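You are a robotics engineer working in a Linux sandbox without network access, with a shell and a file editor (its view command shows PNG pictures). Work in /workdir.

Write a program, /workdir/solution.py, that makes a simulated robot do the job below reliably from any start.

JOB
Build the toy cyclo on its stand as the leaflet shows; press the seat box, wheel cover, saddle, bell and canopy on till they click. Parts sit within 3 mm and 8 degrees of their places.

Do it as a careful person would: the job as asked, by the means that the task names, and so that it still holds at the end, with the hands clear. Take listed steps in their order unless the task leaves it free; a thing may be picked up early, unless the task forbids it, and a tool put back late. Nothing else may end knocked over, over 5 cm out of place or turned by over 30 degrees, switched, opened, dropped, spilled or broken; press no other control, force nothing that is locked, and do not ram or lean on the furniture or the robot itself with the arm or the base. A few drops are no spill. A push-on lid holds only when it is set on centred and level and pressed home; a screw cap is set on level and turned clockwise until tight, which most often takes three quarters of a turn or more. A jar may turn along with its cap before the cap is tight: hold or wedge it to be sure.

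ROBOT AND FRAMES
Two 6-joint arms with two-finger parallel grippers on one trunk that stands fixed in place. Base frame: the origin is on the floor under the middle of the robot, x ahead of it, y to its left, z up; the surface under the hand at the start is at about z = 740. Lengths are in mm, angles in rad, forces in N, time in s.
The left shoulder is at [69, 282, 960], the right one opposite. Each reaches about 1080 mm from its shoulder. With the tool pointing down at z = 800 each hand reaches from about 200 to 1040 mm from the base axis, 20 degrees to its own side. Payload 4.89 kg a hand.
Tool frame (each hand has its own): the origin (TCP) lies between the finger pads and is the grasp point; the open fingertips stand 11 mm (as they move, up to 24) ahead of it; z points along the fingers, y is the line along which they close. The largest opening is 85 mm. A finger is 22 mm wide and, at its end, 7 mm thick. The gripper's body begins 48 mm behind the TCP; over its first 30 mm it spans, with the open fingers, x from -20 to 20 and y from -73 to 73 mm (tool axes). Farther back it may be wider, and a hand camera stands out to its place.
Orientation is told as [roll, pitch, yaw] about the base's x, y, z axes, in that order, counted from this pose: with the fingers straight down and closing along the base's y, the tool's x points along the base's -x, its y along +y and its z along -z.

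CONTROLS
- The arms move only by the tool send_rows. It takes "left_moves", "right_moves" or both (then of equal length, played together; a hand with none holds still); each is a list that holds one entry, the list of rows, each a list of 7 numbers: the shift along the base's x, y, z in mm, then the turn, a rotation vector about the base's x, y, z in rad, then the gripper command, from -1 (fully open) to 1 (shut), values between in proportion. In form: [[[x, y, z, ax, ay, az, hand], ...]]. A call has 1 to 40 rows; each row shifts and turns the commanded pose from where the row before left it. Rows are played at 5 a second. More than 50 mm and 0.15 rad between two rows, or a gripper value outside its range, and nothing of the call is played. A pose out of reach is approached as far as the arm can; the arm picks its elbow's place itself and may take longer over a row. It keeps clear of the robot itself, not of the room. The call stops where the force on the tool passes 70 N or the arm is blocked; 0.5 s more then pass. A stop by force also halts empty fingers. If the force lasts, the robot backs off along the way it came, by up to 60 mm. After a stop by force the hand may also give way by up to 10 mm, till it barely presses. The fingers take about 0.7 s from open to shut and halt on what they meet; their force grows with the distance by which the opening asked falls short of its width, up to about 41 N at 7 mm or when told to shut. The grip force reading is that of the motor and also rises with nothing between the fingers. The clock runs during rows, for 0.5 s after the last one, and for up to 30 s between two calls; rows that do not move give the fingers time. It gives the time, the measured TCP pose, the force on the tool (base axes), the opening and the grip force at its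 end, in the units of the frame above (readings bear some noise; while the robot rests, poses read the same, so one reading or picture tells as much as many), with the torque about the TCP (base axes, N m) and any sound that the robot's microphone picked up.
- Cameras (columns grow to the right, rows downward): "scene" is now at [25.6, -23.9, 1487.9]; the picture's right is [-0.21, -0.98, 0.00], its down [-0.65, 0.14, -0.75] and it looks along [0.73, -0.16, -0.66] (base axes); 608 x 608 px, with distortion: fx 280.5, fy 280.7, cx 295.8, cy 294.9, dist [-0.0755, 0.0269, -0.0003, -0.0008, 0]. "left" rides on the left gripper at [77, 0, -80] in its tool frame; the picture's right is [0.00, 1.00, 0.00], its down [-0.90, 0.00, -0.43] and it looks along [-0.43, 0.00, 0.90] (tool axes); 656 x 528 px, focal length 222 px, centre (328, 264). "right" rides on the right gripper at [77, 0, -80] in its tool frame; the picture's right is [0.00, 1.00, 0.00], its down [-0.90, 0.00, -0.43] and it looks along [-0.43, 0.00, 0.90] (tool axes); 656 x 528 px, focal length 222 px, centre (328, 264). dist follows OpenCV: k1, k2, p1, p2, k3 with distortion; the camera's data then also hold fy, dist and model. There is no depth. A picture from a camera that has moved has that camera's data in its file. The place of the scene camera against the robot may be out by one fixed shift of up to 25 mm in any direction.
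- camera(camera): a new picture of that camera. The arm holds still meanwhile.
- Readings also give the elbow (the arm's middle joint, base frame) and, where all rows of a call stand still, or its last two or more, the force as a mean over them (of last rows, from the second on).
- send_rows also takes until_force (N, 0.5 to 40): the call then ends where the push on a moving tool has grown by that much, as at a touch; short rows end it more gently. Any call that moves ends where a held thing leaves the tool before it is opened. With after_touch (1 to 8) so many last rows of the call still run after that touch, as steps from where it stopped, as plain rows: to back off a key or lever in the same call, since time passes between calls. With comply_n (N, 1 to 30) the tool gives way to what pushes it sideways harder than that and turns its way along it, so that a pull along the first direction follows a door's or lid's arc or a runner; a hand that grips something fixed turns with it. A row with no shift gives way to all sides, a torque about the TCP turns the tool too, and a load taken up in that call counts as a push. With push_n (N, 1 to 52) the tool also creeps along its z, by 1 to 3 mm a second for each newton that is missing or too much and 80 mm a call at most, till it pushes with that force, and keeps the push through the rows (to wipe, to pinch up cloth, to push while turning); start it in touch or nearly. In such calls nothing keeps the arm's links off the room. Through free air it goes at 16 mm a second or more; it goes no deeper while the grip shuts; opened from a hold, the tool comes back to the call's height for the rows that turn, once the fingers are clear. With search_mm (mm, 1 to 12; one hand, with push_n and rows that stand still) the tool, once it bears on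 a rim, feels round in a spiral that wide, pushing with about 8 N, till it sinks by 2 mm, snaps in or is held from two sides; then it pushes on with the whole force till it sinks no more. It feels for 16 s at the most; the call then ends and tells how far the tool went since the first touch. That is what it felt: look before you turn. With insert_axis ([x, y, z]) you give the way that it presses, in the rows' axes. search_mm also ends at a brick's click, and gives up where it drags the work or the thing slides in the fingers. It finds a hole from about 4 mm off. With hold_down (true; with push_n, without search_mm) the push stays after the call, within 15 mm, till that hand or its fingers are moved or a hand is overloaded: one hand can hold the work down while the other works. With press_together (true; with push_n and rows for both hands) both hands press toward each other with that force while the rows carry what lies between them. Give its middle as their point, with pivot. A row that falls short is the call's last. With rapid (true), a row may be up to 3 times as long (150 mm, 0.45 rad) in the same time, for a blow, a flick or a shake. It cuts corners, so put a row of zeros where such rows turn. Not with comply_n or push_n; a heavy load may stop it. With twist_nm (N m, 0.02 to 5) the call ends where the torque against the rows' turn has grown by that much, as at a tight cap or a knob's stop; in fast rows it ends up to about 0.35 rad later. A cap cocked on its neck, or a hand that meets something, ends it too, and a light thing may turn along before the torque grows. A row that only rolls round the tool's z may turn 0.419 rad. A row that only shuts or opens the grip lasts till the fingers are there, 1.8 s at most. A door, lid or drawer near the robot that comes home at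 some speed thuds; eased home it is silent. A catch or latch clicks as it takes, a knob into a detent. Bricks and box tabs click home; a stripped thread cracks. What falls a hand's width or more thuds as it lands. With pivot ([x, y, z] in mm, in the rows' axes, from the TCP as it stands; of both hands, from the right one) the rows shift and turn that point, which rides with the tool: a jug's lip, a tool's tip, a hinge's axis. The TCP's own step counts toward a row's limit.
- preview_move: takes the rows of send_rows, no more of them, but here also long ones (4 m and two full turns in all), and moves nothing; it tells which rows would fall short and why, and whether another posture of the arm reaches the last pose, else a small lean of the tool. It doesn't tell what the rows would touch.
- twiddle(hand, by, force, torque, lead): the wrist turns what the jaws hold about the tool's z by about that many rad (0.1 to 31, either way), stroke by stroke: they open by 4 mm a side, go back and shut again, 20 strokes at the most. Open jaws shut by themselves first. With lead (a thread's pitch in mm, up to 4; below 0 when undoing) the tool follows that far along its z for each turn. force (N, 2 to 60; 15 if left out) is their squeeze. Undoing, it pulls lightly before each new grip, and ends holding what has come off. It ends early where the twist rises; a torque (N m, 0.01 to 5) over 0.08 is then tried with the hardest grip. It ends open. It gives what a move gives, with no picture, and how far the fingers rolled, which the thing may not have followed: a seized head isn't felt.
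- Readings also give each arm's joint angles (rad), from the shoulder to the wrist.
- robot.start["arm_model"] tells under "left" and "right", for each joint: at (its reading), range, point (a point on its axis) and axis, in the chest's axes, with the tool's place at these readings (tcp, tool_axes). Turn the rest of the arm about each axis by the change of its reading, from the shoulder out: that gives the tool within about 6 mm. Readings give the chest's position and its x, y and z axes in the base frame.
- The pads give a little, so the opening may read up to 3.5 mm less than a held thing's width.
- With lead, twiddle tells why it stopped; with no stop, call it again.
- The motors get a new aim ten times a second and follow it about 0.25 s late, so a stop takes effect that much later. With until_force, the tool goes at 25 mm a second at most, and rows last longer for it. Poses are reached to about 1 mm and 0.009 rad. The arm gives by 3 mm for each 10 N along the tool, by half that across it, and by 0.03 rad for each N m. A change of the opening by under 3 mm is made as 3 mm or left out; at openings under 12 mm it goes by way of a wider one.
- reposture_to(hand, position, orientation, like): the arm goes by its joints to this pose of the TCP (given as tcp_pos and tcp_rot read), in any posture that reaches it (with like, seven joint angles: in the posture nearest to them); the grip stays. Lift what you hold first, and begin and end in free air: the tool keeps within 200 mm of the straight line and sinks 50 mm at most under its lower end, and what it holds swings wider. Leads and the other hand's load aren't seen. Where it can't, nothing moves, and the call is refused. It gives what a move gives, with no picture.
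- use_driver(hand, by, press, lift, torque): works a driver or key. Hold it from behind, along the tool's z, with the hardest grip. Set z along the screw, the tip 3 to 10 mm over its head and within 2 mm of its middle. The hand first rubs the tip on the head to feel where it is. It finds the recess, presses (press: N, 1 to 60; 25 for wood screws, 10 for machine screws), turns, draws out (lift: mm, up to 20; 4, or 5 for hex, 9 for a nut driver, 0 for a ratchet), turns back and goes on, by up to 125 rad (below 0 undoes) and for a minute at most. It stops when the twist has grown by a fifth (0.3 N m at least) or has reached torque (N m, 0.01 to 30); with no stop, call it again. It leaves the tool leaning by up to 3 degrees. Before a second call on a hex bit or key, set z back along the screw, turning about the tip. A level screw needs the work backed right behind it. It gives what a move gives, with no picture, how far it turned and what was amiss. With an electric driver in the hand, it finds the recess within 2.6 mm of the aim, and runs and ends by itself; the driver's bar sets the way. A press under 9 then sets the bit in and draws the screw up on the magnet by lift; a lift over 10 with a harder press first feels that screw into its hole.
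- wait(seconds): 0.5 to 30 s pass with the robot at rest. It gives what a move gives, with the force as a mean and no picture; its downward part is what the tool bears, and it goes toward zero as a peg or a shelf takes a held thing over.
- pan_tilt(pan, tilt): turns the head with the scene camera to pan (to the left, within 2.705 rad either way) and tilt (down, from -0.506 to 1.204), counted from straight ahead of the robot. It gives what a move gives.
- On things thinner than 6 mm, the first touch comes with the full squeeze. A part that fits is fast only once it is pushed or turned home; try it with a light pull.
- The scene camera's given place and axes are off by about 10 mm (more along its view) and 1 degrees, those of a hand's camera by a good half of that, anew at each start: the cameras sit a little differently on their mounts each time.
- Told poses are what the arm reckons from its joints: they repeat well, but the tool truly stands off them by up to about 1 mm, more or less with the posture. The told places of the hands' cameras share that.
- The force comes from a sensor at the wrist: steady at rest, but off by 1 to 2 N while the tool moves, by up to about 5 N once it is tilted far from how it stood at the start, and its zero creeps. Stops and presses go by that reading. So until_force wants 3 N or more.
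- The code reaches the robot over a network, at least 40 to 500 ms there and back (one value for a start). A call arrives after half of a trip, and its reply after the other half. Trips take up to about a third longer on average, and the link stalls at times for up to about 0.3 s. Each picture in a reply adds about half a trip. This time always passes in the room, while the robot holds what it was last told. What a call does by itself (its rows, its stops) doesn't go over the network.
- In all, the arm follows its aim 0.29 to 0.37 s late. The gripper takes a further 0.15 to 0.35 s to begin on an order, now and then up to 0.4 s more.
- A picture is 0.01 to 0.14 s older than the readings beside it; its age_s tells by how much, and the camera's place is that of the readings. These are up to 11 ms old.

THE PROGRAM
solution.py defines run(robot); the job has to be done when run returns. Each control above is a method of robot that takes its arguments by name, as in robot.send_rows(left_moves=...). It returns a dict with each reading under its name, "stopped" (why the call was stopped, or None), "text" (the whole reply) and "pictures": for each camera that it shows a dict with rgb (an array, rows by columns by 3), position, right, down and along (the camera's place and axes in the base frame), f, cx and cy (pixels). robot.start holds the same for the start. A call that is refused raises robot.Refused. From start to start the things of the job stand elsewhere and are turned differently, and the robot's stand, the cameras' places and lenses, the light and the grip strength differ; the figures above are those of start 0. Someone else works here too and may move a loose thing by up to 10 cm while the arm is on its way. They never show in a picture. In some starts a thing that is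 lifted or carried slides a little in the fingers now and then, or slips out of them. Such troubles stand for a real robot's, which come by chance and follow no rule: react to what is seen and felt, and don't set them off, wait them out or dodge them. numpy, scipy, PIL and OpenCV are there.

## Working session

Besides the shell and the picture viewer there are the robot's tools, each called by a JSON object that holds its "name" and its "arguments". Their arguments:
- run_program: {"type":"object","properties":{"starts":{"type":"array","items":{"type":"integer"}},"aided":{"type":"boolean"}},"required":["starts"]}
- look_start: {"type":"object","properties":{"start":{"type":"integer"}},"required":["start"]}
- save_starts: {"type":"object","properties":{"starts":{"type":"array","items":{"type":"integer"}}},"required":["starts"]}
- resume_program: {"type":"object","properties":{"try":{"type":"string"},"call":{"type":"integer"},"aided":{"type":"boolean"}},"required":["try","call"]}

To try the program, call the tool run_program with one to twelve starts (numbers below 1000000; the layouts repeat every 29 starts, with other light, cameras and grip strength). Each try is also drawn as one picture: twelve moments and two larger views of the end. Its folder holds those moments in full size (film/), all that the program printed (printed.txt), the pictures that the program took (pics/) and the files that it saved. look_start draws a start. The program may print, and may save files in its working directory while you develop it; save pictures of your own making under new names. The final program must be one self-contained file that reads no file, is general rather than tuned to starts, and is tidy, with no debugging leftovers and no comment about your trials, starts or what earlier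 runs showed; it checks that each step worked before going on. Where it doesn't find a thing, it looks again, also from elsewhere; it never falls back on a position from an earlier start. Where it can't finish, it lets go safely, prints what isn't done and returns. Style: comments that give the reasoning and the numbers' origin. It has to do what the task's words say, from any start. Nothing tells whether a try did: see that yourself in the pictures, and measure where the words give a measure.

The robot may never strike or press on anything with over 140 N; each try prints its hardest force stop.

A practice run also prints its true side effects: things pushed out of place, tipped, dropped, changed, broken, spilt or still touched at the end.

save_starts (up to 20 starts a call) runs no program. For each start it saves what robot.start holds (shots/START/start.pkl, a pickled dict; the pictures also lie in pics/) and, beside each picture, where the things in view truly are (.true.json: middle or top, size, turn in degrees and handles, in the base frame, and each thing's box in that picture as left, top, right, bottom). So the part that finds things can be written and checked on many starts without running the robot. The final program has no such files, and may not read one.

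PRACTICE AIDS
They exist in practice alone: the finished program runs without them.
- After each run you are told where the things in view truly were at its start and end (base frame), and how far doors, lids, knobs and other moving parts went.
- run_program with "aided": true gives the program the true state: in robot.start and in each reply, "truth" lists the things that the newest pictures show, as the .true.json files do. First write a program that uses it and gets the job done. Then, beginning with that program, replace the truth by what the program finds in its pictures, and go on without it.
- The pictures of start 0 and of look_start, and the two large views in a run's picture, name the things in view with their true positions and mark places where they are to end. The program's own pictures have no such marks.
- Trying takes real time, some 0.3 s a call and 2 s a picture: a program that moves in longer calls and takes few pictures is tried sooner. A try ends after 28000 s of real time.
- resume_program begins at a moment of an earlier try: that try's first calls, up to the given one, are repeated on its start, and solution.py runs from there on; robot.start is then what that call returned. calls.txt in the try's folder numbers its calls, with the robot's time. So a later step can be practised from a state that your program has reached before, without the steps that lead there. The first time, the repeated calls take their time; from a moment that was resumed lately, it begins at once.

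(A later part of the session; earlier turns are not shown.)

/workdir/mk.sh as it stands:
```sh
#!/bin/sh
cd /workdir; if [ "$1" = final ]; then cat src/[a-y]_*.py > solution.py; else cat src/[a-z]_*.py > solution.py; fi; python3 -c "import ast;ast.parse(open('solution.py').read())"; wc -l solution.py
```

```bash
cd /workdir; cat src/d_vision.py src/e_find.py
```

```text
# ----------------------------------------------------------------------------
# Pictures and edge fitting
# ----------------------------------------------------------------------------

def tint(rgb):
    """Log brightness and two log colour ratios: light and colour cast only add to them."""
    r, g, b = np.moveaxis(np.log(np.asarray(rgb, np.float32) + 12), -1, 0)
    return np.stack([(r + g + b) / 3, r - g, g - b], -1)


GAMMA = 2.2  # of the pictures; edges blur in linear light
EDGE_WEIGHTS = np.array([0.45, 1.3, 1.0], np.float32)  # shadows change brightness, not colour
CREASE_STEP = (0.12, 0, 0)  # two faces of one paint differ by about a quarter in brightness
# What lies behind a border may be in the thing's shadow: its loss of log brightness, and the trust in that.
SHADES = ((0, 1), (0.35, 0.8), (0.7, 0.8))


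class View:
    """One picture with its camera. mount: told camera axes -> true ones."""

    def __init__(self, picture, side=None):
        self.rgb = picture["rgb"].astype(np.float32)
        self.light = 255 * (self.rgb / 255) ** GAMMA
        self.tints = tint(cv2.GaussianBlur(self.rgb, (0, 0), 0.7))
        axes = np.array([picture["right"], picture["down"], picture["along"]]).T
        self.told = pose(picture["position"], Rotation.from_matrix(axes).as_matrix())
        self.f = np.array([picture["f"], picture.get("fy", picture["f"])])
        self.centre = np.array([picture["cx"], picture["cy"]]) - 0.5
        self.dist = np.array(picture.get("dist", np.zeros(5)), float)
        self.side, self.mount, self.hand = side, np.eye(4), []

    @property
    def camera(self):
        return self.told @ self.mount

    def pixels(self, local):
        """Pixels of points given in the camera's axes."""
        xy = local[..., :2] / np.maximum(local[..., 2:], 1e-3)
        if self.dist.any():
            k1, k2, p1, p2, k3 = self.dist
            x, y = xy[..., 0], xy[..., 1]
            r2 = np.minimum(x * x + y * y, 4.0)
            radial = 1 + r2 * (k1 + r2 * (k2 + r2 * k3))
            xy = np.stack([x * radial + 2 * p1 * x * y + p2 * (r2 + 2 * x * x),
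                           y * radial + 2 * p2 * x * y + p1 * (r2 + 2 * y * y)], -1)
        return xy * self.f + self.centre

    def project(self, points):
        return self.pixels(apply(inv(self.camera), points))

    def rays(self, pixels):
        xy = (pixels - self.centre) / self.f
        if self.dist.any():
            xy = cv2.undistortPoints(xy.reshape(-1, 1, 2), np.eye(3), self.dist).reshape(xy.shape)
        return unit(np.c_[xy, np.ones(len(xy))]) @ self.camera[:3, :3].T

    def inside(self, pixels, margin=3):
        size = np.array(self.rgb.shape[1::-1])
        return ((pixels > margin) & (pixels < size - 1 - margin)).all(-1)


def sample(image, pixels):
    pixels = pixels.astype(np.float32)
    return cv2.remap(image, pixels[..., 0], pixels[..., 1], cv2.INTER_LINEAR,
                     borderMode=cv2.BORDER_REPLICATE)


def outline(view, shape, T, others, spacing=2.5):
    """The visible borders that a shape would show at pose T.

    Gives per border point: its place on the shape, the way across it in the
    picture (toward the farther side), the step in tint that is due there, and
    whether it is a mere crease between like paints, which shows by its shading alone.
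    """
    to_camera = inv(view.camera) @ T
    eye = inv(to_camera)[:3, 3]
    sight = shape.edge_point - eye
    front_a, front_b = dot(shape.edge_face_a, sight) < 0, dot(shape.edge_face_b, sight) < 0
    bend = dot(shape.edge_face_a, shape.edge_face_b)
    rim = front_a != front_b
    k = np.flatnonzero(rim | (front_a & front_b & (bend < 0.8)))
    points, way = shape.edge_point[k], shape.edge_way[k]
    local = apply(to_camera, points)
    at = view.pixels(local)
    along = view.pixels(apply(to_camera, points + 0.1 * way)) - at
    # A rounded edge shows its rim a little inside of the sharp one.
    faces = shape.edge_face_a[k] + shape.edge_face_b[k]
    out = unit(np.cross(way, sight[k]))
    out *= np.sign(dot(out, faces))[:, None]
    points = points + (rim[k] * shape.edge_bevel[k])[:, None] * (out - faces / (1 + bend[k])[:, None])
    # Thin the samples out to one for every few pixels of border.
    share = np.minimum(norm(along) * 10 * shape.edge_length[k] / spacing, 1)
    keep = (local[:, 2] > 15) & view.inside(at) & (k * 0.618034 % 1 < share)
    points, at, along, distance = points[keep], at[keep], unit(along[keep]), norm(local[keep])
    across = np.c_[-along[:, 1], along[:, 0]]
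    if not len(points):
        return points, across, points, np.zeros(0, bool)
    rays = view.rays(np.vstack([at + d * across for d in (-2.2, -0.9, 0, 0.9, 2.2)]))
    far, owner, paint, normal = cast(view.camera[:3, 3], rays, [(shape, T)] + others + view.hand)
    far, owner, paint, normal = far.reshape(5, -1), owner.reshape(5, -1), paint.reshape(5, -1), normal.reshape(5, -1, 3)
    due = (TINTS[paint[3]] - TINTS[paint[1]]) * EDGE_WEIGHTS
    crease = norm(due) < 0.1
    way = np.where(far[3] >= far[1], 1, -1)[:, None]
    across, due = way * across, way * due
    due[crease] = CREASE_STEP
    keep = ((far[2] > distance - 2) & (paint[0] == paint[1]) & (paint[3] == paint[4])
            & ((owner[1] == 0) | (owner[3] == 0)) & (paint != PAINT["hand"]).all(0)
            & ~(crease & (dot(normal[1], normal[3]) > 0.6)))
    return points[keep], across[keep], due[keep], crease[keep]


def find_edges(view, at, across, due, crease, reach):
    """Searches across each border point for its step: pixel and clearness (0 to 1)."""
    t = np.arange(-reach - 1, reach + 1.01, 0.5)
    profile = sample(view.tints, at[:, None] + t[:, None] * across[:, None]) * EDGE_WEIGHTS
    step = profile[:, 4:] - profile[:, :-4]
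    t = t[2:-2]
    response = 0
    for shade, trust in SHADES:
        shaded = due - np.outer(~crease, shade * EDGE_WEIGHTS[0] * X)
        along = dot(step, unit(shaded)[:, None])
        along[crease] = np.abs(along[crease])  # either face may be the brighter one
        along *= np.clip(along / (norm(step) + 1e-6), 0, 1)  # steps of another colour count less
        response = np.maximum(response, trust * along / (0.5 * np.maximum(norm(shaded), CREASE_STEP[0])[:, None]))
    strength = np.minimum(response, 1.5)
    peak = np.zeros_like(response, bool)
    peak[:, 1:-1] = (response[:, 1:-1] >= response[:, :-2]) & (response[:, 1:-1] > response[:, 2:])
    score = np.where(peak, strength * np.exp(-0.5 * (t / reach) ** 2), 0)
    best = score.argmax(1)
    clear = np.where(score.max(1) > 0, np.clip(strength[np.arange(len(at)), best], 0, 1), 0)
    found = at + t[best][:, None] * across
    # The logarithm draws a blurred edge to its dark side, so the fine place is the
    # centroid of the step in the plain values, with brightness again counting less.
    u = np.arange(-2, 2.01, 0.5)
    for _ in range(2):
        values = sample(view.light, found[:, None] + u[:, None] * across[:, None])
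        rise = values[:, -2:].mean(1) - values[:, :2].mean(1)
        grey = unit(values.mean(1))
        rise -= (0.85 * ~crease * dot(rise, grey))[:, None] * grey
        slope = np.maximum(dot(np.diff(values, axis=1), rise[:, None]), 0) ** 2
        found += (slope @ (u[1:] - 0.25) / (slope.sum(1) + 1e-6))[:, None] * across
    return found, clear


class Freedom:
    """A rigid motion that a fit may give to the named bodies, or to the cameras of some views.

    shift and turn are the spreads expected along and about the frame's axes.
    """

    def __init__(self, moves, shift, turn, frame=None):
        self.moves, self.frame = moves, frame
        self.spread = np.r_[np.broadcast_to(shift, 3), np.broadcast_to(turn, 3)] + 1e-6
        self.amount = np.zeros(6)

    @property
    def motion(self):
        return pose(self.amount[:3], rot(self.amount[3:]))


class Support:
    """How well the pictures bear out a body's borders."""

    def __init__(self):
        self.borders = self.matched = self.evidence = 0.0

    def add(self, matched, crease):
        self.borders += (~crease).sum()
        self.matched += matched[~crease].sum()
        self.evidence += (matched - 0.4).sum()  # by chance, some 0.2 to 0.3 of the points match

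    @property
    def share(self):
        return self.matched / max(self.borders, 1)


def fit(views, poses, freedoms, reaches=(6, 3, 2)):
    """Moves bodies and cameras till the bodies' borders lie on the pictures' edges.

    Gives the new poses and the support of each body that was free. reaches are the
    pixels searched on either side of a border in each round.
    """
    start, poses, mounts = poses, dict(poses), [view.mount for view in views]
    cameras_free = any(f.frame is None for f in freedoms)
    names = [n for n in poses if cameras_free or any(n in f.moves for f in freedoms)]
    spread = np.concatenate([f.spread for f in freedoms])
    for reach in reaches:
        borders = []
        for view, name in itertools.product(views, names):
            others = [(SHAPES[n], T) for n, T in poses.items() if n != name]
            points, across, due, crease = outline(view, SHAPES[name], poses[name], others)
            if len(points) > 3:
                at = view.project(apply(poses[name], points))
                borders.append((view, name, points, across, crease, *find_edges(view, at, across, due, crease, reach)))
        for _ in range(4):
            amounts = np.concatenate([f.amount for f in freedoms])
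            normal, pull = np.diag(spread ** -2), amounts / spread ** 2
            support = {name: Support() for name in names}
            for view, name, points, across, crease, found, clear in borders:
                world = apply(poses[name], points)
                local = apply(inv(view.camera), world)
                miss = dot(view.pixels(local) - found, across)
                slope = across * view.f / local[:, 2:]
                slope = np.c_[slope, -dot(slope, local[:, :2]) / local[:, 2]] @ view.camera[:3, :3].T
                jacobian = np.zeros((len(miss), len(spread)))
                for k, f in enumerate(freedoms):
                    if name in f.moves or view in f.moves:
                        frame, sign = (view.camera, -1) if f.frame is None else (f.frame, 1)
                        lever = np.cross(world - frame[:3, 3], slope)
                        jacobian[:, 6 * k:6 * k + 6] = sign * np.c_[slope @ frame[:3, :3], lever @ frame[:3, :3]]
                # An edge is found to 0.4 px; those of one body in one picture share an error of 0.06 px and 0.05 mm.
                weight = clear ** 2 * np.where(crease, 0.3, 1) / (1 + (miss / (0.25 * reach)) ** 2)
                weight /= 0.4 ** 2 + (0.06 ** 2 + (0.05 * view.f[0] / local[:, 2]) ** 2) * len(miss)
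                normal += jacobian.T @ (jacobian * weight[:, None])
                pull += jacobian.T @ (weight * miss)
                support[name].add(clear * np.exp(-0.5 * (miss / 0.8) ** 2), crease)
            for f, change in zip(freedoms, np.linalg.solve(normal, pull).reshape(-1, 6)):
                f.amount = f.amount - change
            for name in names:
                poses[name] = start[name]
                for f in freedoms:
                    if name in f.moves:
                        poses[name] = f.frame @ f.motion @ inv(f.frame) @ poses[name]
            for view, mount in zip(views, mounts):
                view.mount = functools.reduce(np.matmul, [f.motion for f in freedoms if view in f.moves], mount)
    return poses, support


# ----------------------------------------------------------------------------
# Finding things on the table
# ----------------------------------------------------------------------------

WORK_AREA = np.array([(230, -800), (1200, 540)])  # the part of the table that the hands reach
SIGHTS = unit(np.array([d for d in itertools.product((-2, -1, 0, 1, 2), repeat=3) if max(map(abs, d)) == 2], float))
ON_TABLE, ANY_WAY = np.eye(6)[[0, 1, 5]], 0.6 * np.eye(6)  # the ways in which a thing can move: shift, turn
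RANDOM = np.random.default_rng(0)


def in_work_area(points):
    return ((points[..., :2] > WORK_AREA[0]) & (points[..., :2] < WORK_AREA[1])).all(-1)


class Canvas:
    """A view at half size: how well each pixel matches each paint, and what is known to be there."""

    def __init__(self, view, known):
        self.view, self.eye, self.drawn = view, view.camera[:3, 3], {}
        rows, self.columns = view.rgb.shape[0] // 2, view.rgb.shape[1] // 2
        pixels = 2.0 * np.mgrid[:self.columns, :rows].T.reshape(-1, 2)
        self.rays = view.rays(pixels)
        self.hand_far, _, self.hand_paint, _ = cast(self.eye, self.rays, view.hand)
        ground = self.eye + self.rays * ((TABLE_Z - self.eye[2]) / np.minimum(self.rays[:, 2:], -1e-3))
        self.usable = in_work_area(ground) & np.isinf(self.hand_far)
        bare = self.usable & np.isinf(self._draw(known)[0])
        tints = view.tints[:2 * rows:2, :2 * self.columns:2].reshape(-1, 3)
        table = self._table_tint(tints, pixels / view.centre - 1, bare if bare.sum() > 500 else np.isinf(self.hand_far))
        self.match = self._matches(tints - table)

    @staticmethod
    def _table_tint(tints, at, bare):
        """The table is the main bright thing in view; a quadratic follows its lighting."""
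        u, v = at.T
        terms = np.c_[np.ones(len(u)), u, v, u * u, u * v, v * v]
        t, b = tints[bare][::5], terms[bare][::5]
        level, bend = np.median(t[t[:, 0] >= np.median(t[:, 0])], 0), np.zeros((6, 3))
        for width in (2, 1.5, 1, 1):
            weight = np.exp(-0.5 * norm((t - level - b @ bend) / np.multiply(width, (0.08, 0.02, 0.03))) ** 2)[:, None]
            stiffness = np.diag([1e-6, 1, 1, 1, 1, 1]) * 0.002 * len(t)
            bend = np.linalg.solve(b.T @ (b * weight) + stiffness, b.T @ (weight * (t - level)))
        return level + terms @ bend

    @staticmethod
    def _matches(tints):
        """Per paint and pixel, 1 where no paint fits better, falling to 0."""
        likelihood = []
        for mean, (gloss,) in zip(TINTS, GLOSS):
            a, b = unit(mean[1:] - TINTS[PAINT["grey"], 1:] + 1e-3)
            scale = np.array([(1 / 0.27, 0, 0), np.array((0, a, b)) / gloss, np.array((0, -b, a)) / (0.012 + 0.3 * gloss)])
            miss = (tints - mean).astype(np.float32) @ scale.T.astype(np.float32)
            likelihood.append((1 + dot(miss, miss) / 5) ** -4 / np.float32(gloss))
        return (likelihood / np.maximum(np.max(likelihood, 0), 0.02)) ** 0.7

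    def _draw(self, poses):
        """Per pixel, the distance and the paint of the nearest of these bodies."""
        nearest, paint = self.hand_far, self.hand_paint
        for name, T in poses.items():
            if name not in self.drawn or self.drawn[name][0] is not T:
                far, _, painted, _ = cast(self.eye, self.rays, [(SHAPES[name], T)])
                self.drawn[name] = T, far.astype(np.float32), painted.astype(np.uint8)
            _, far, painted = self.drawn[name]
            nearest, paint = np.minimum(nearest, far), np.where(far < nearest, painted, paint)
        return nearest, paint

    def explain(self, poses):
        """Takes these bodies as known; gain is then what each paint would explain better."""
        self.far, paint = self._draw(poses)
        # A pixel that matches neither paint counts a little against the new one.
        self.gain = self.match - np.maximum(self.match[paint, np.arange(len(paint))], 0.3 * (1 - self.match))


@functools.cache
def skin_in_sight(shape):
    """Some skin points, their paints and normals, and their areas where they show toward each of SIGHTS."""
    k = np.linspace(0, len(shape.skin) - 1, min(len(shape.skin), 320)).astype(int)
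    points, areas = shape.skin[k], []
    for way in SIGHTS:
        eye = shape.middle + 3000 * way
        far = cast(eye, unit(points - eye), [(shape, np.eye(4))])[0]
        areas.append(far > norm(points - eye) - 0.5)
    areas = np.array(areas) * shape.skin_area.sum() / len(k)
    keep = (areas.max(0) > 0) & ~np.isin(shape.skin_paint[k], [PAINT[p] for p in ("cream", "spokes", "steel")])  # these tell nothing
    return points[keep], shape.skin_paint[k][keep], shape.skin_normal[k][keep], areas[:, keep]


@functools.cache
def resting_poses(name):
    """The ways in which a thing can lie on the table, at the origin; the upright one first."""
    shape = SHAPES[name]
    hull, weight_at = ConvexHull(shape.corners), shape.weight_at
    height = -(hull.equations[:, :3] @ weight_at + hull.equations[:, 3])
    downs = [-Z]
    for k in np.argsort(height):
        down = hull.equations[k, :3]
        foot = weight_at + height[k] * down
        stable = (hull.equations[:, :3] @ foot + hull.equations[:, 3]).max() < 0.01
        if name in ROUND:
            new = all(abs((apply(same, downs) - down) @ ROUND[name]).min() > 0.2 for same in SAME_AFTER[name])
        else:
            new = all(max(apply(same, downs) @ down) < 0.9 for same in SAME_AFTER[name])
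        if stable and new:
            downs.append(down)
    turns = [pose(axes=swing_onto(down, -Z)) for down in downs]
    return [shifted(T, -np.r_[apply(T, shape.middle)[:2], apply(T, shape.corners)[:, 2].min() - TABLE_Z]) for T in turns]


def middles(shape, poses):
    return poses[:, :3, :3] @ shape.middle + poses[:, :3, 3]


def nudged(shape, poses, shifts, turns):
    """Many poses, each turned about the shape's middle and shifted."""
    moved = poses.copy()
    moved[:, :3, :3] = Rotation.from_rotvec(turns).as_matrix() @ poses[:, :3, :3]
    moved[:, :3, 3] += middles(shape, poses) + shifts - middles(shape, moved)
    return moved


def painted_area(canvases, shape, poses):
    """Per pose: the area (mm2, summed over the views) that it explains, and that which it shows."""
    points, paints, normals, areas = skin_in_sight(shape)
    explained, shown = np.zeros(len(poses)), np.zeros(len(poses))
    for canvas in canvases:
        T = inv(canvas.view.camera) @ poses
        local = points @ T[:, :3, :3].transpose(0, 2, 1) + T[:, None, :3, 3]
        way = -np.einsum("hi,hij->hj", middles(shape, T), T[:, :3, :3])
        at = canvas.view.pixels(local)
        inside = canvas.view.inside(at)
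        column, row = np.moveaxis(np.where(inside[..., None], at / 2 + 0.5, 0).astype(int), -1, 0)
        k = row * canvas.columns + column
        distance = np.sqrt(dot(local, local))
        facing = np.maximum(way @ normals.T - dot(points - shape.middle, normals), 0) / distance
        area = areas[(way @ SIGHTS.T).argmax(1)] * facing * (inside & (distance < canvas.far[k]))
        explained += dot(area, canvas.gain[paints, k])
        shown += area.sum(1)
    return explained, shown


def first_guesses(canvases, shape, rests, count, tumbled):
    """Random poses that each put a skin point on the ray of a pixel with that point's paint."""
    points, paints, *_ = skin_in_sight(shape)
    guesses = [np.zeros((0, 4, 4))]
    for canvas, paint in itertools.product(canvases, np.unique(paints)):
        pixels, own = np.flatnonzero(canvas.usable & (canvas.gain[paint] > 0.6)), points[paints == paint]
        n = min(int(count / len(canvases) * len(own) / len(points)) + 1, 30 * len(pixels))
        if n:
            T = nudged(shape, RANDOM.choice(rests, n), 0, RANDOM.uniform(0, 2 * np.pi, (n, 1)) * Z)
            if tumbled:  # leaning on something, or lying on it
                T = nudged(shape, T, RANDOM.exponential(30, (n, 1)) * Z, RANDOM.normal(0, 0.25, (n, 3)))
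            rays = canvas.rays[RANDOM.choice(pixels, n)]
            point = np.einsum("hij,hj->hi", T[:, :3, :3], RANDOM.choice(own, n)) + T[:, :3, 3]
            T[:, :3, 3] += canvas.eye + rays * (point[:, 2:] - canvas.eye[2]) / rays[:, 2:] - point
            guesses.append(T)
    guesses = np.vstack(guesses)
    return guesses[in_work_area(middles(shape, guesses))]


def distinct(name, poses, scores, apart, count):
    """The indices of the best poses that differ from each other in place or by 25 degrees."""
    chosen, order, at = [], np.argsort(-scores), middles(SHAPES[name], poses)
    while len(order) and len(chosen) < count:
        best = order[0]
        chosen.append(best)
        order = order[(norm(at[order] - at[best]) > apart) | (likeness(name, poses[order], poses[best]).max(0) < 0.9)]
    return chosen


def climb(canvases, shape, poses, steps, ways):
    """Improves each pose by random steps of falling size (mm)."""
    for step in np.repeat(steps, len(ways) - 3 or 1):
        change = step * RANDOM.normal(size=(10 * len(poses), len(ways))) @ ways
        change[::10] = 0
        tries = nudged(shape, np.repeat(poses, 10, axis=0), change[:, :3], change[:, 3:] * 1.5 / shape.radius)
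        scores = painted_area(canvases, shape, tries)[0].reshape(-1, 10)
        poses = tries[10 * np.arange(len(poses)) + scores.argmax(1)]
    return poses, scores.max(1)


def search(canvases, name, rests, tumbled):
    """The few poses at which a thing explains most of the pictures."""
    shape, rests, ways = SHAPES[name], np.array(rests), ANY_WAY if tumbled else ON_TABLE
    poses = first_guesses(canvases, shape, rests, 1600 * min(len(rests), 3), tumbled)
    if not len(poses):
        return []
    reach = min(0.25 * shape.radius + 3, 30)
    poses = poses[distinct(name, poses, painted_area(canvases, shape, poses)[0], reach, 24)]
    poses, scores = climb(canvases, shape, poses, np.geomspace(reach, 3, 6), ways)
    # Most parts look much the same turned round, so the best place gets all turns and sides.
    best = poses[scores.argmax()]
    if tumbled:
        turns = nudged(shape, np.tile(best, (24, 1, 1)), 0, Rotation.create_group("O").as_rotvec() @ best[:3, :3].T)
    else:
        rest = rests[(rests[:, 2, :3] @ best[2, :3]).argmax()]
        yaws = rotvec(best[:3, :3] @ rest[:3, :3].T)[2] + np.tile(np.arange(4) * np.pi / 2, len(rests))
        turns = nudged(shape, np.repeat(rests, 4, axis=0), apply(best, shape.middle) * (1, 1, 0), np.outer(yaws, Z))
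    poses = np.vstack([poses[distinct(name, poses, scores, reach, 6)], turns])
    poses, scores = climb(canvases, shape, poses, np.geomspace(0.7 * reach, 0.7, 10), ways)
    return [poses[k] for k in distinct(name, poses, scores, reach, 6 if tumbled else 4) if scores[k] > 0.7 * scores.max()]


def search_between_pads(canvas, name, T, tool, down):
    """The few poses at which a part that may have slid from T in the fingers explains most of a picture."""
    shape, (x, y, z) = SHAPES[name], tool[:3, :3].T
    sunk = np.array([shifted(T, by * down) for by in np.arange(2, 26, 0.5)])  # farther, it would have left the pads
    turns = RANDOM.normal(0, 0.12, (600, 1)) * y
    shifts = RANDOM.uniform((-12, -6), (12, 26), (600, 2)) @ (np.cross(y, down), down)
    poses = nudged(shape, np.tile(T, (600, 1, 1)), shifts + np.cross(turns, apply(T, shape.middle) - tool[:3, 3]), turns)
    poses = poses[distinct(name, poses, painted_area([canvas], shape, poses)[0], 5, 8)]
    ways = np.array([np.r_[x, 0, 0, 0], np.r_[z, 0, 0, 0], np.r_[0, 0, 0, 0.5 * y]])
    poses, scores = climb([canvas], shape, poses, np.geomspace(2.5, 0.5, 6), ways)
    return [*sunk[distinct(name, sunk, painted_area([canvas], shape, sunk)[0], 3, 2)], *poses[distinct(name, poses, scores, 4, 2)]]


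def stands(name, T):
    """Whether a thing stands upright on the table."""
    return T[2, 2] > 0.9995 and abs(T[2, 3] - resting_poses(name)[0][2, 3]) < 1.2


def loose_freedom(name, T, shift):
    """The freedom of a loose thing; unless it stands on the table, its height and tilt are unsure too."""
    tilt, lift = (0.002, 0.2) if stands(name, T) else (0.15, 2.0)
    turn = min(2 * shift / SHAPES[name].radius, 0.3)
    return Freedom([name], (shift, shift, lift), (tilt, tilt, turn), pose(apply(T, SHAPES[name].middle)))


def misfit(name, T, known):
    """By how many mm a thing would sink into the table or into other things, or float above them."""
    shape = SHAPES[name]
    gaps = [clearance(shape.solids, T, apply(U, SHAPES[other].points)) for other, U in known.items()]
    return abs(min([apply(T, shape.corners)[:, 2].min() - TABLE_Z] + gaps))


class Sighting(NamedTuple):
    pose: np.ndarray
    area: float  # that it explains, mm2
    paint_share: float  # of the area that it shows
    support: Support

    @property
    def plausible(self):
        """A thing shows 0.4 to 0.95 of its paint and 0.35 to 0.95 of its borders; by chance both stay under 0.3."""
        return self.support.borders > 15 and min(self.paint_share, self.support.share) > 0.22 and (
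            self.support.share > 0.42 or self.paint_share + self.support.share > 0.9)


def sighting(canvases, name, known, T, freedom, reaches=(5, 4, 3, 2)):
    """Fits a thing from pose T on, and weighs the result."""
    for canvas in canvases:
        canvas.explain(known)
    poses, support = fit([canvas.view for canvas in canvases], {**known, name: T}, [freedom], reaches)
    explained, shown = np.ravel(painted_area(canvases, SHAPES[name], poses[name][None]))
    return Sighting(poses[name], explained, explained / max(shown, 1), support[name])


def find(canvases, name, known, rests, tumbled=False, expected=()):
    """The best sighting of a thing, or None. Of about equal ones the expected, or else an upright one, wins."""
    for canvas in canvases:
        canvas.explain(known)
    guesses = [*expected, *search(canvases, name, rests, False), *(search(canvases, name, rests, True) if tumbled else ())]
    found = [sighting(canvases, name, known, T, loose_freedom(name, T, 5)) for T in guesses]
    if not found:
        return None
    most_area, most_evidence = max(max(s.area for s in found), 1), max(max(s.support.evidence for s in found), 10)
    merits = [2 * s.area / most_area + s.support.evidence / most_evidence
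              + (0.2 if k < len(expected) else 0.1 * stands(name, s.pose))
              - (0.1 * np.clip(misfit(name, s.pose, known) - 2, 0, 8) if tumbled else 0) for k, s in enumerate(found)]
    return found[np.argmax(merits)]
```

```bash
cd /workdir; cp -r src src_v7; cat src/z_dev.py; ./mk.sh final; cat res.py sb.py tv.py lk.py
```

```text
# ---- dev hooks (not part of the final program) ----
import pickle, time, traceback
np.set_printoptions(precision=2, suppress=True, linewidth=170)
def _show(T): return f"{np.round(T[:3,3],1)} {np.round(Rotation.from_matrix(T[:3,:3]).as_euler('xyz',degrees=True),1)}"
class _Spy:
    def __init__(s, robot): s.r, s.start, s.n, s.truth, s.last, s.Refused, s.t, s.aim = robot, robot.start, globals().get('CALL0', 0), {}, None, robot.Refused, 0, {}
    def __getattr__(s, k):
        def call(**a):
            d = getattr(s.r, k)(**a); s.n += 1
            for t in d.get('truth', []): s.truth[t['name']] = t
            if 'heard' in d: print('   HEARD', s.n, d['heard'], a.get('push_n', ''))
            if k == 'send_rows':
                side = 'left' if 'left_moves' in a else 'right'; rows = np.array(a[side + '_moves'][0]); p = np.array(d[side + '_tcp_pos'])
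                with open('track.txt', 'a') as f: print(s.n, side, int(bool(d['stopped'])), int('push_n' in a), *rows[:, :3].sum(0).round(3), *p, *d[side + '_contact_force'], d[side + '_grip_width'], file=f)
            if k == 'camera': s.last = d['pictures'][a['camera']]
            else:
                s.t = d['time_s']
                if d['stopped'] and ('until_force' not in a or 'as was asked' not in d['stopped']): print('   STOP', s.n, d['stopped'][:100], _job.load and _show(_job.load.pose))
            return d
        return call
_spy = None; _job = None
def _wrap(cls, k, after):
    f = getattr(cls, k)
    def g(self, *a, **kw):
        t = time.time(); r = f(self, *a, **kw); after(self, a, r, time.time() - t); return r
    setattr(cls, k, g)
def _looked(arm, a, view, t):
    view.n = _spy.n
    pickle.dump(dict(side=arm.side, tool=arm.tool, opening=arm.opening, mount=arm.mount, poses=dict(_job.poses), built=list(_job.placed), truth=dict(_spy.truth),
                     held=_job.load and (_job.load.name, _job.load.grip), pic={k: v for k, v in _spy.last.items() if k != 'rgb'}), open(f'look{_spy.n:03d}.pkl', 'wb'))
_wrap(Arm, 'look', _looked)
def _planned(j, a, h, t):
    tl = lambda s: round(np.degrees(np.arccos(-(s.part @ h.grasp.tool)[2, 2])))
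    print(f"[{_spy.n}] {a[0]}: {h.arm.side} {'FINAL' if h.final else 'via '+_show(h.end.part)} w={h.grasp.width} open {h.start.opening:.0f}/{h.end.opening:.0f} tilt {tl(h.start)}/{tl(h.end)} cost {h.cost:.1f} at {h.start.part[:2,3].round()} ({t:.1f}s)")
_wrap(Job, 'plan', _planned)
_sight = Job.sight; _fits = []
def _s(j, *a):
    r = _sight(j, *a); _fits.append(r); return r
Job.sight = _s
_measure = Job.measure_grip
def _m(j):
    _fits.clear(); l = j.load; g0, s0 = l.grip, l.settled; r = _measure(j); m = SHAPES[l.name].middle; p = j.place(l.name)[:3, 3]
    d = apply(l.grip, m) - apply(g0, m); a = rotvec(l.grip @ inv(g0)) / DEG
    if s0 is not l.settled or norm(d) > 1.5 or norm(a) > 1.5 or _fits[0][2].share < 0.45:
        print(f"   [{_spy.n}] {'SLID' if s0 is not l.settled else 'grip'} {d} {a} shift {apply(r, p) - p} sup", ' '.join(f"{f[2].share:.2f}/{f[2].evidence:.0f}" for f in _fits), f"of {_fits[0][2].borders:.0f}")
    return r
Job.measure_grip = _m
_check = Job.check_seat
def _c(j, view, name):
    _fits.clear(); place = j.poses[name]
    try: _check(j, view, name)
    finally:
        T, shift, s = max(_fits, key=lambda f: f[2].evidence); off = inv(shift @ place) @ T; d, a = offset(name, T, shift @ place)
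        if d > 1.5 or a > 2.5 * DEG or s.share < 0.45 or name == 'canopy': print(f"   [{view.n}] seat {name} {apply(off, SHAPES[name].middle) - SHAPES[name].middle} {rotvec(off) / DEG} sup {s.share:.2f}/{s.borders:.0f}")
Job.check_seat = _c
_lmove = Load.move
def _lm(l, T, **o):
    r = _lmove(l, T, **o)
    if r and o.get('until_force') != 3: print(f"   [{_spy.n}] touch {o['until_force']} N at {(l.pose - T)[:3, 3]}")
    return r
Load.move = _lm
_wrap(Job, 'calibrate', lambda j, a, r, t: len(a[1]) > 1 and print('   mounts', [_show(x.mount) for x in j.arms], 'stand', _show(j.poses['stand'])))
_find = find
def find(c, name, known, rests, tumbled=False, expected=()):
    t = time.time(); r = _find(c, name, known, rests, tumbled, expected)
    moved = r and len(expected) == 1 and offset(name, r.pose, expected[0])
    if not r or (name != 'stand' and (not r.plausible or r.support.share < 0.45 or (_job.table is not None and (len(c) > 1 or moved[0] > 2 or moved[1] > 0.05)))):
        print(f"   [{_spy.n}] find {name} ({len(c)} views, {len(rests)}{'t' * tumbled}, {time.time() - t:.0f}s)", r and f"area {r.paint_share:.2f} edges {r.support.share:.2f}/{r.support.borders:.0f} {_show(r.pose)} mid {apply(r.pose, SHAPES[name].middle).round()}",
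              {k: v for k, v in _spy.truth.get({'frame': 'cyclo frame'}.get(name, name), {}).items() if k in ('centre', 'tilt', 'yaw')})
    return r
_advance = Job.advance
_KEYS = ('poses', 'table', 'placed', 'clicked', 'sagging', 'lost', 'handicap', 'presses')
def _adv(j, name):
    if not j.load: pickle.dump(dict({k: getattr(j, k) for k in _KEYS}, arms=[(a.mount, a.grip) for a in j.arms], n=_spy.n), open(f'state{_spy.n:03d}.pkl', 'wb'))
    return _advance(j, name)
Job.advance = _adv
_init = Job.__init__
def _new(self, robot):
    global _job
    _job = self; _init(self, robot)
    if st := globals().get('RESUME'):
        for k in _KEYS:
            if k in st: setattr(self, k, st[k])
        self.clicked = [n for n in PLACES if n in self.clicked]
        for a, (m, g) in zip(self.arms, st['arms']): a.mount, a.grip = m, g
        self.take_stock = lambda: None
Job.__init__ = _new
_wrap(Room, 'sidestep', lambda r, a, by, t: by.any() and print(f'   [{_spy.n}] SIDESTEP {by} ({t:.1f}s)'))
_follow = Arm.follow
def _f(arm, poses, **o):
    l = _job.load
    if l and l.arm is arm and _chaos and l.name in _chaos and l.hop.final and len(poses) > 8 and gap(poses[0], poses[-1])[0] > 60:
        left = np.array([norm((T - poses[-1])[:2, 3]) for T in poses]); k = max(1, np.argmax(left <= _chaos.pop(l.name)))
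        _follow(arm, poses[:k]); print(f'   [{_spy.n}] CHAOS drop {l.name} {left[k]:.0f} mm before its place, at', apply(l.pose, SHAPES[l.name].middle).round())
        arm.set_opening(l.hop.grasp.width + 12); arm.send(np.zeros((3, 6))); arm.set_opening(0)
        raise Trouble('chaos')
    return _follow(arm, poses, **o)
Arm.follow = _f
_chaos = {}
_run = run
def run(robot):
    global _spy
    _spy = _Spy(robot); t = time.time()
    if n := globals().get('CHAOS'):
        g = np.random.default_rng(int(robot.start['pictures']['scene']['rgb'].sum()) if 'scene' in robot.start.get('pictures', {}) else 0)
        _chaos.update(n if type(n) is dict else {list(PLACES)[k]: g.uniform(5, 130) for k in g.choice(len(PLACES), n, replace=False)}); print('chaos', _chaos)
    try: _run(_spy)
    except Exception: traceback.print_exc(file=__import__('sys').stdout)
    out = []
    for n in PLACES:
        if (q := _spy.truth.get({'frame': 'cyclo frame'}.get(n, n))) and 'stand' in _job.poses:
            e = np.array(q['centre']) - apply(_job.place(n), SHAPES[n].middle)
            if norm(e) > 1.6 or q['tilt'] > 2 and n not in IN_RACK: out.append(f"{n} {e.round(1)} tilt {q['tilt']}")
    print(f'calls {_spy.n} sim {_spy.t:.0f}s real {time.time() - t:.0f}s off:', out)
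2021 solution.py
# res.py <run prefix> <call>: dev build that resumes from that run's saved state
import sys,glob,pickle,base64
src=''.join(open(f).read() for f in sorted(glob.glob('src/[a-z]_*.py')))
run=glob.glob(f'runs/{sys.argv[1]}*')[0]; st=pickle.load(open(f'{run}/state{int(sys.argv[2]):03d}.pkl','rb'))
src+=f"\nimport base64\nRESUME=pickle.loads(base64.b64decode({base64.b64encode(pickle.dumps(st))!r})); CALL0={st['n']}\n"
if len(sys.argv)>3: src+=open(sys.argv[3]).read()
open('solution.py','w').write(src); print(run,st.get('built') or st.get('placed'))
def sub(f,a,b,n=1):
    f='/workdir/src/'+f; s=open(f).read(); assert s.count(a)==n,(f,a,s.count(a)); open(f,'w').write(s.replace(a,b))
def cut(f,a,b,new):
    """replace from the start of a up to the start of b (or the end)"""
    f='/workdir/src/'+f; s=open(f).read(); i=s.index(a); j=s.index(b,i+1) if b else len(s); open(f,'w').write(s[:i]+new+s[j:])
# top view of a state: tv.py run call [part]
from dev import *
class R: pass
def job(run,n):
    r=R(); r.start=pickle.load(open('shots/3/start.pkl','rb')); j=Job(r)
    st=pickle.load(open(glob.glob(f'runs/{run}*')[0]+f'/state{n:03d}.pkl','rb'))
    for k in ('poses','table','placed','clicked','sagging','lost','handicap','presses'): setattr(j,k,st[k])
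    return j
def top(P,centre,half=160,size=560,hands=()):
    im=np.full((size,size,3),235,'u1'); s=size/(2*half)
    px=lambda p:np.c_[size/2-(p[:,1]-centre[1])*s,size/2-(p[:,0]-centre[0])*s].astype(np.int32)
    items=[(apply(T,so.corners),so.paint) for n,T in P.items() for so in SHAPES[n].solids]
    for c,paint in sorted(items,key=lambda c:c[0][:,2].max()):
        t=TINTS[PAINT[paint]]; b=np.exp(t[0])*200; col=np.clip([b*np.exp(-t[1]/3-2*t[2]/3),b*np.exp(-t[1]/3+t[2]/3),b*np.exp(2*t[1]/3+t[2]/3)],0,255)
        h=cv2.convexHull(px(c)); cv2.fillConvexPoly(im,h,col.tolist()); cv2.polylines(im,[h],True,(60,60,60))
    for T,op in hands:
        for so in hand_solids(round(op),False): cv2.polylines(im,[cv2.convexHull(px(apply(T,so.corners)))],True,(255,0,255))
    return im
if __name__=='__main__':
    ims=[]
    for a in sys.argv[1:]:
        run,n,part=a.split(','); j=job(run,int(n)); ims.append(top(j.poses,apply(j.poses[part],SHAPES[part].middle)))
    cv2.imwrite('v/a.png',tile(ims,3))
# lk.py run n1 n2 ... : overlay of the model on saved looks (env S scale, C crop or P part, N columns, RAW)
from dev import *
def look(run,n):
    if not os.path.isdir(run): run=glob.glob(f'/workdir/runs/{run}*')[0]
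    d=pickle.load(open(f'{run}/look{n:03d}.pkl','rb')); L=sorted(glob.glob(f'{run}/look*.pkl'),key=lambda f:int(f.split('look')[-1][:-4])); F=[f for f in sorted(glob.glob(f'{run}/pics/*.png'),key=lambda f:int(os.path.basename(f).split('_')[0])) if '/000_' not in f and 'scene' not in f]; f=F[len(F)-len(L)+L.index(f'{run}/look{n:03d}.pkl')]
    v=View(dict(d['pic'],rgb=cv2.imread(f)[:,:,::-1]),d['side']); v.mount=d['mount']; v.hand=[(hand_in_view(round(d['opening'])),d['tool'])]; v.n=n
    P=dict(d['poses'])
    if d['held']: P[d['held'][0]]=d['tool']@d['held'][1]
    return v,P,d
def looks(run): return sorted(int(f.split('look')[-1][:-4]) for f in glob.glob(glob.glob(f'/workdir/runs/{run}*')[0]+'/look*.pkl'))
def zoom(v,P,name,size=440,raw=False,T=None):
    T=P[name] if T is None else T
    px=v.project(apply(T,SHAPES[name].corners)); c=(px.min(0)+px.max(0))/2; h=max((px.max(0)-px.min(0)).max()/2*1.25,20); S=size/(2*h)
    M=np.array([[S,0,size/2-S*c[0]],[0,S,size/2-S*c[1]]]); im=cv2.warpAffine((255*(v.rgb[:,:,::-1]/255)**0.8).astype('u1'),M,(size,size),flags=cv2.INTER_CUBIC)
    if not raw:
        pts,ac,due,cr=outline(v,SHAPES[name],T,[(SHAPES[m],U) for m,U in P.items() if m!=name])
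        for p,k in zip(v.project(apply(T,pts))@M[:,:2].T+M[:,2],cr): cv2.circle(im,(int(round(p[0])),int(round(p[1]))),1,(255,255,0) if k else (255,0,255),-1)
    cv2.putText(im,str(v.n),(5,20),0,0.7,(0,255,0),2); return im
if __name__=='__main__':
    ims=[]; S=float(os.environ.get('S',1)); crop=eval(os.environ.get('C','(0,0,656,450)'))
    for n in map(int,sys.argv[2:]):
        v,P,d=look(sys.argv[1],n)
        if os.environ.get('P'):
            name=os.environ['P']; T=P.get(name); 
            if T is None: T=last
            last=T; ims.append(zoom(v,P,name,raw=bool(os.environ.get('RAW')),T=T)); continue
        im=overlay(v,P if not os.environ.get('RAW') else {},S,crop).copy(); cv2.putText(im,str(n),(5,20),0,0.7,(0,255,0),2); ims.append(im)
    cv2.imwrite('v/a.png',tile(ims,int(os.environ.get('N',3))))
```

{"name": "run_program", "arguments": {"starts": [101,102]}}

```text
start 101: the program ran to its end; ended at 906 s after 375 calls; force stops 0; side effects: none; picture: runs/033_start101/film.png
truly, at the start (base frame, mm): cyclo frame middle [837.0, 246.0, 753.0], turned 14.0 degrees; front wheel pair middle [865.0, 374.0, 786.0], turned -90.0 degrees; pedal crank middle [675.0, 376.0, 786.0], turned -90.0 degrees; single wheel middle [760.0, 376.0, 786.0], turned -90.0 degrees; footrest middle [934.0, -10.0, 760.0], turned 170.0 degrees; handlebar middle [736.0, -341.0, 784.0], turned -70.0 degrees; seat pad middle [842.0, -47.0, 748.0], turned 103.0 degrees; backrest middle [878.0, -238.0, 784.0], turned -41.0 degrees; seat box middle [950.0, -425.0, 759.0], turned -94.0 degrees; wheel cover middle [496.0, -412.0, 761.0], turned 45.0 degrees; saddle middle [605.0, -474.0, 753.0], turned 167.0 degrees; bell middle [669.0, -224.0, 748.0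], turned 9.0 degrees; canopy middle [559.0, 28.0, 749.0], turned 120.0 degrees
truly, at the end (base frame, mm): cyclo frame middle [720.0, 5.0, 797.0], turned -90.0 degrees; front wheel pair middle [719.0, 82.0, 795.0], turned -90.0 degrees; pedal crank middle [719.0, -23.0, 795.0], turned -90.0 degrees; single wheel middle [720.0, -113.0, 795.0], turned -90.0 degrees; footrest middle [719.0, 143.0, 820.0], turned -90.0 degrees; handlebar middle [720.0, 20.0, 844.0], turned -90.0 degrees; seat pad middle [719.0, 88.0, 837.0], turned -180.0 degrees; backrest middle [720.0, 55.0, 873.0], turned -91.0 degrees; seat box middle [720.0, 80.0, 819.0], turned -90.0 degrees; wheel cover middle [719.0, -113.0, 821.0], turned 90.0 degrees; saddle middle [720.0, -21.0, 834.0], turned -90.0 degrees; bell middle [720.0, 20.0, 888.0], turned 165.0 degrees; canopy middle [720.0, 87.0, 918.0], turned -91.0 degrees
seat pad: the fingers closed to 0 mm, not 50, on the seat pad
seat pad: the seat pad isn't where it was
The cyclo is built.

start 102: the program ran to its end; ended at 1263 s after 506 calls; force stops 0; side effects: none; picture: runs/033_start102/film.png
truly, at the start (base frame, mm): cyclo frame middle [694.0, 119.0, 753.0], turned -166.0 degrees; front wheel pair middle [915.0, 274.0, 786.0], turned -90.0 degrees; pedal crank middle [725.0, 276.0, 786.0], turned -90.0 degrees; single wheel middle [810.0, 276.0, 786.0], turned -90.0 degrees; footrest middle [962.0, -278.0, 760.0], turned -51.0 degrees; handlebar middle [733.0, -357.0, 784.0], turned -105.0 degrees; seat pad middle [616.0, -211.0, 748.0], turned -58.0 degrees; backrest middle [653.0, -293.0, 784.0], turned -128.0 degrees; seat box middle [904.0, -157.0, 759.0], turned -59.0 degrees; wheel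 cover middle [785.0, -444.0, 761.0], turned 136.0 degrees; saddle middle [853.0, -272.0, 753.0], turned 140.0 degrees; bell middle [800.0, -574.0, 748.0], turned 46.0 degrees; canopy middle [927.0, 55.0, 749.0], turned 166.0 degrees
truly, at the end (base frame, mm): cyclo frame middle [770.0, -95.0, 797.0], turned -90.0 degrees; front wheel pair middle [770.0, -18.0, 795.0], turned -90.0 degrees; pedal crank middle [770.0, -124.0, 795.0], turned -90.0 degrees; single wheel middle [770.0, -213.0, 795.0], turned 90.0 degrees; footrest middle [770.0, 42.0, 820.0], turned -90.0 degrees; handlebar middle [770.0, -81.0, 844.0], turned 90.0 degrees; seat pad middle [770.0, -13.0, 837.0], turned -90.0 degrees; backrest middle [770.0, -45.0, 873.0], turned -91.0 degrees; seat box middle [770.0, -21.0, 819.0], turned -90.0 degrees; wheel cover middle [770.0, -214.0, 821.0], turned -90.0 degrees; saddle middle [770.0, -122.0, 834.0], turned -90.0 degrees; bell middle [770.0, -81.0, 888.0], turned 98.0 degrees; canopy middle [771.0, -13.0, 918.0], turned -90.0 degrees
single wheel: no free way for the left arm
wheel cover: the wheel cover isn't fast
wheel cover: the wheel cover isn't fast
wheel cover: the wheel cover isn't fast
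bell: the fingers closed to 0 mm, not 18, on the bell
bell: the bell isn't where it was
bell: the bell isn't recognised in the fingers
The cyclo is built.
```

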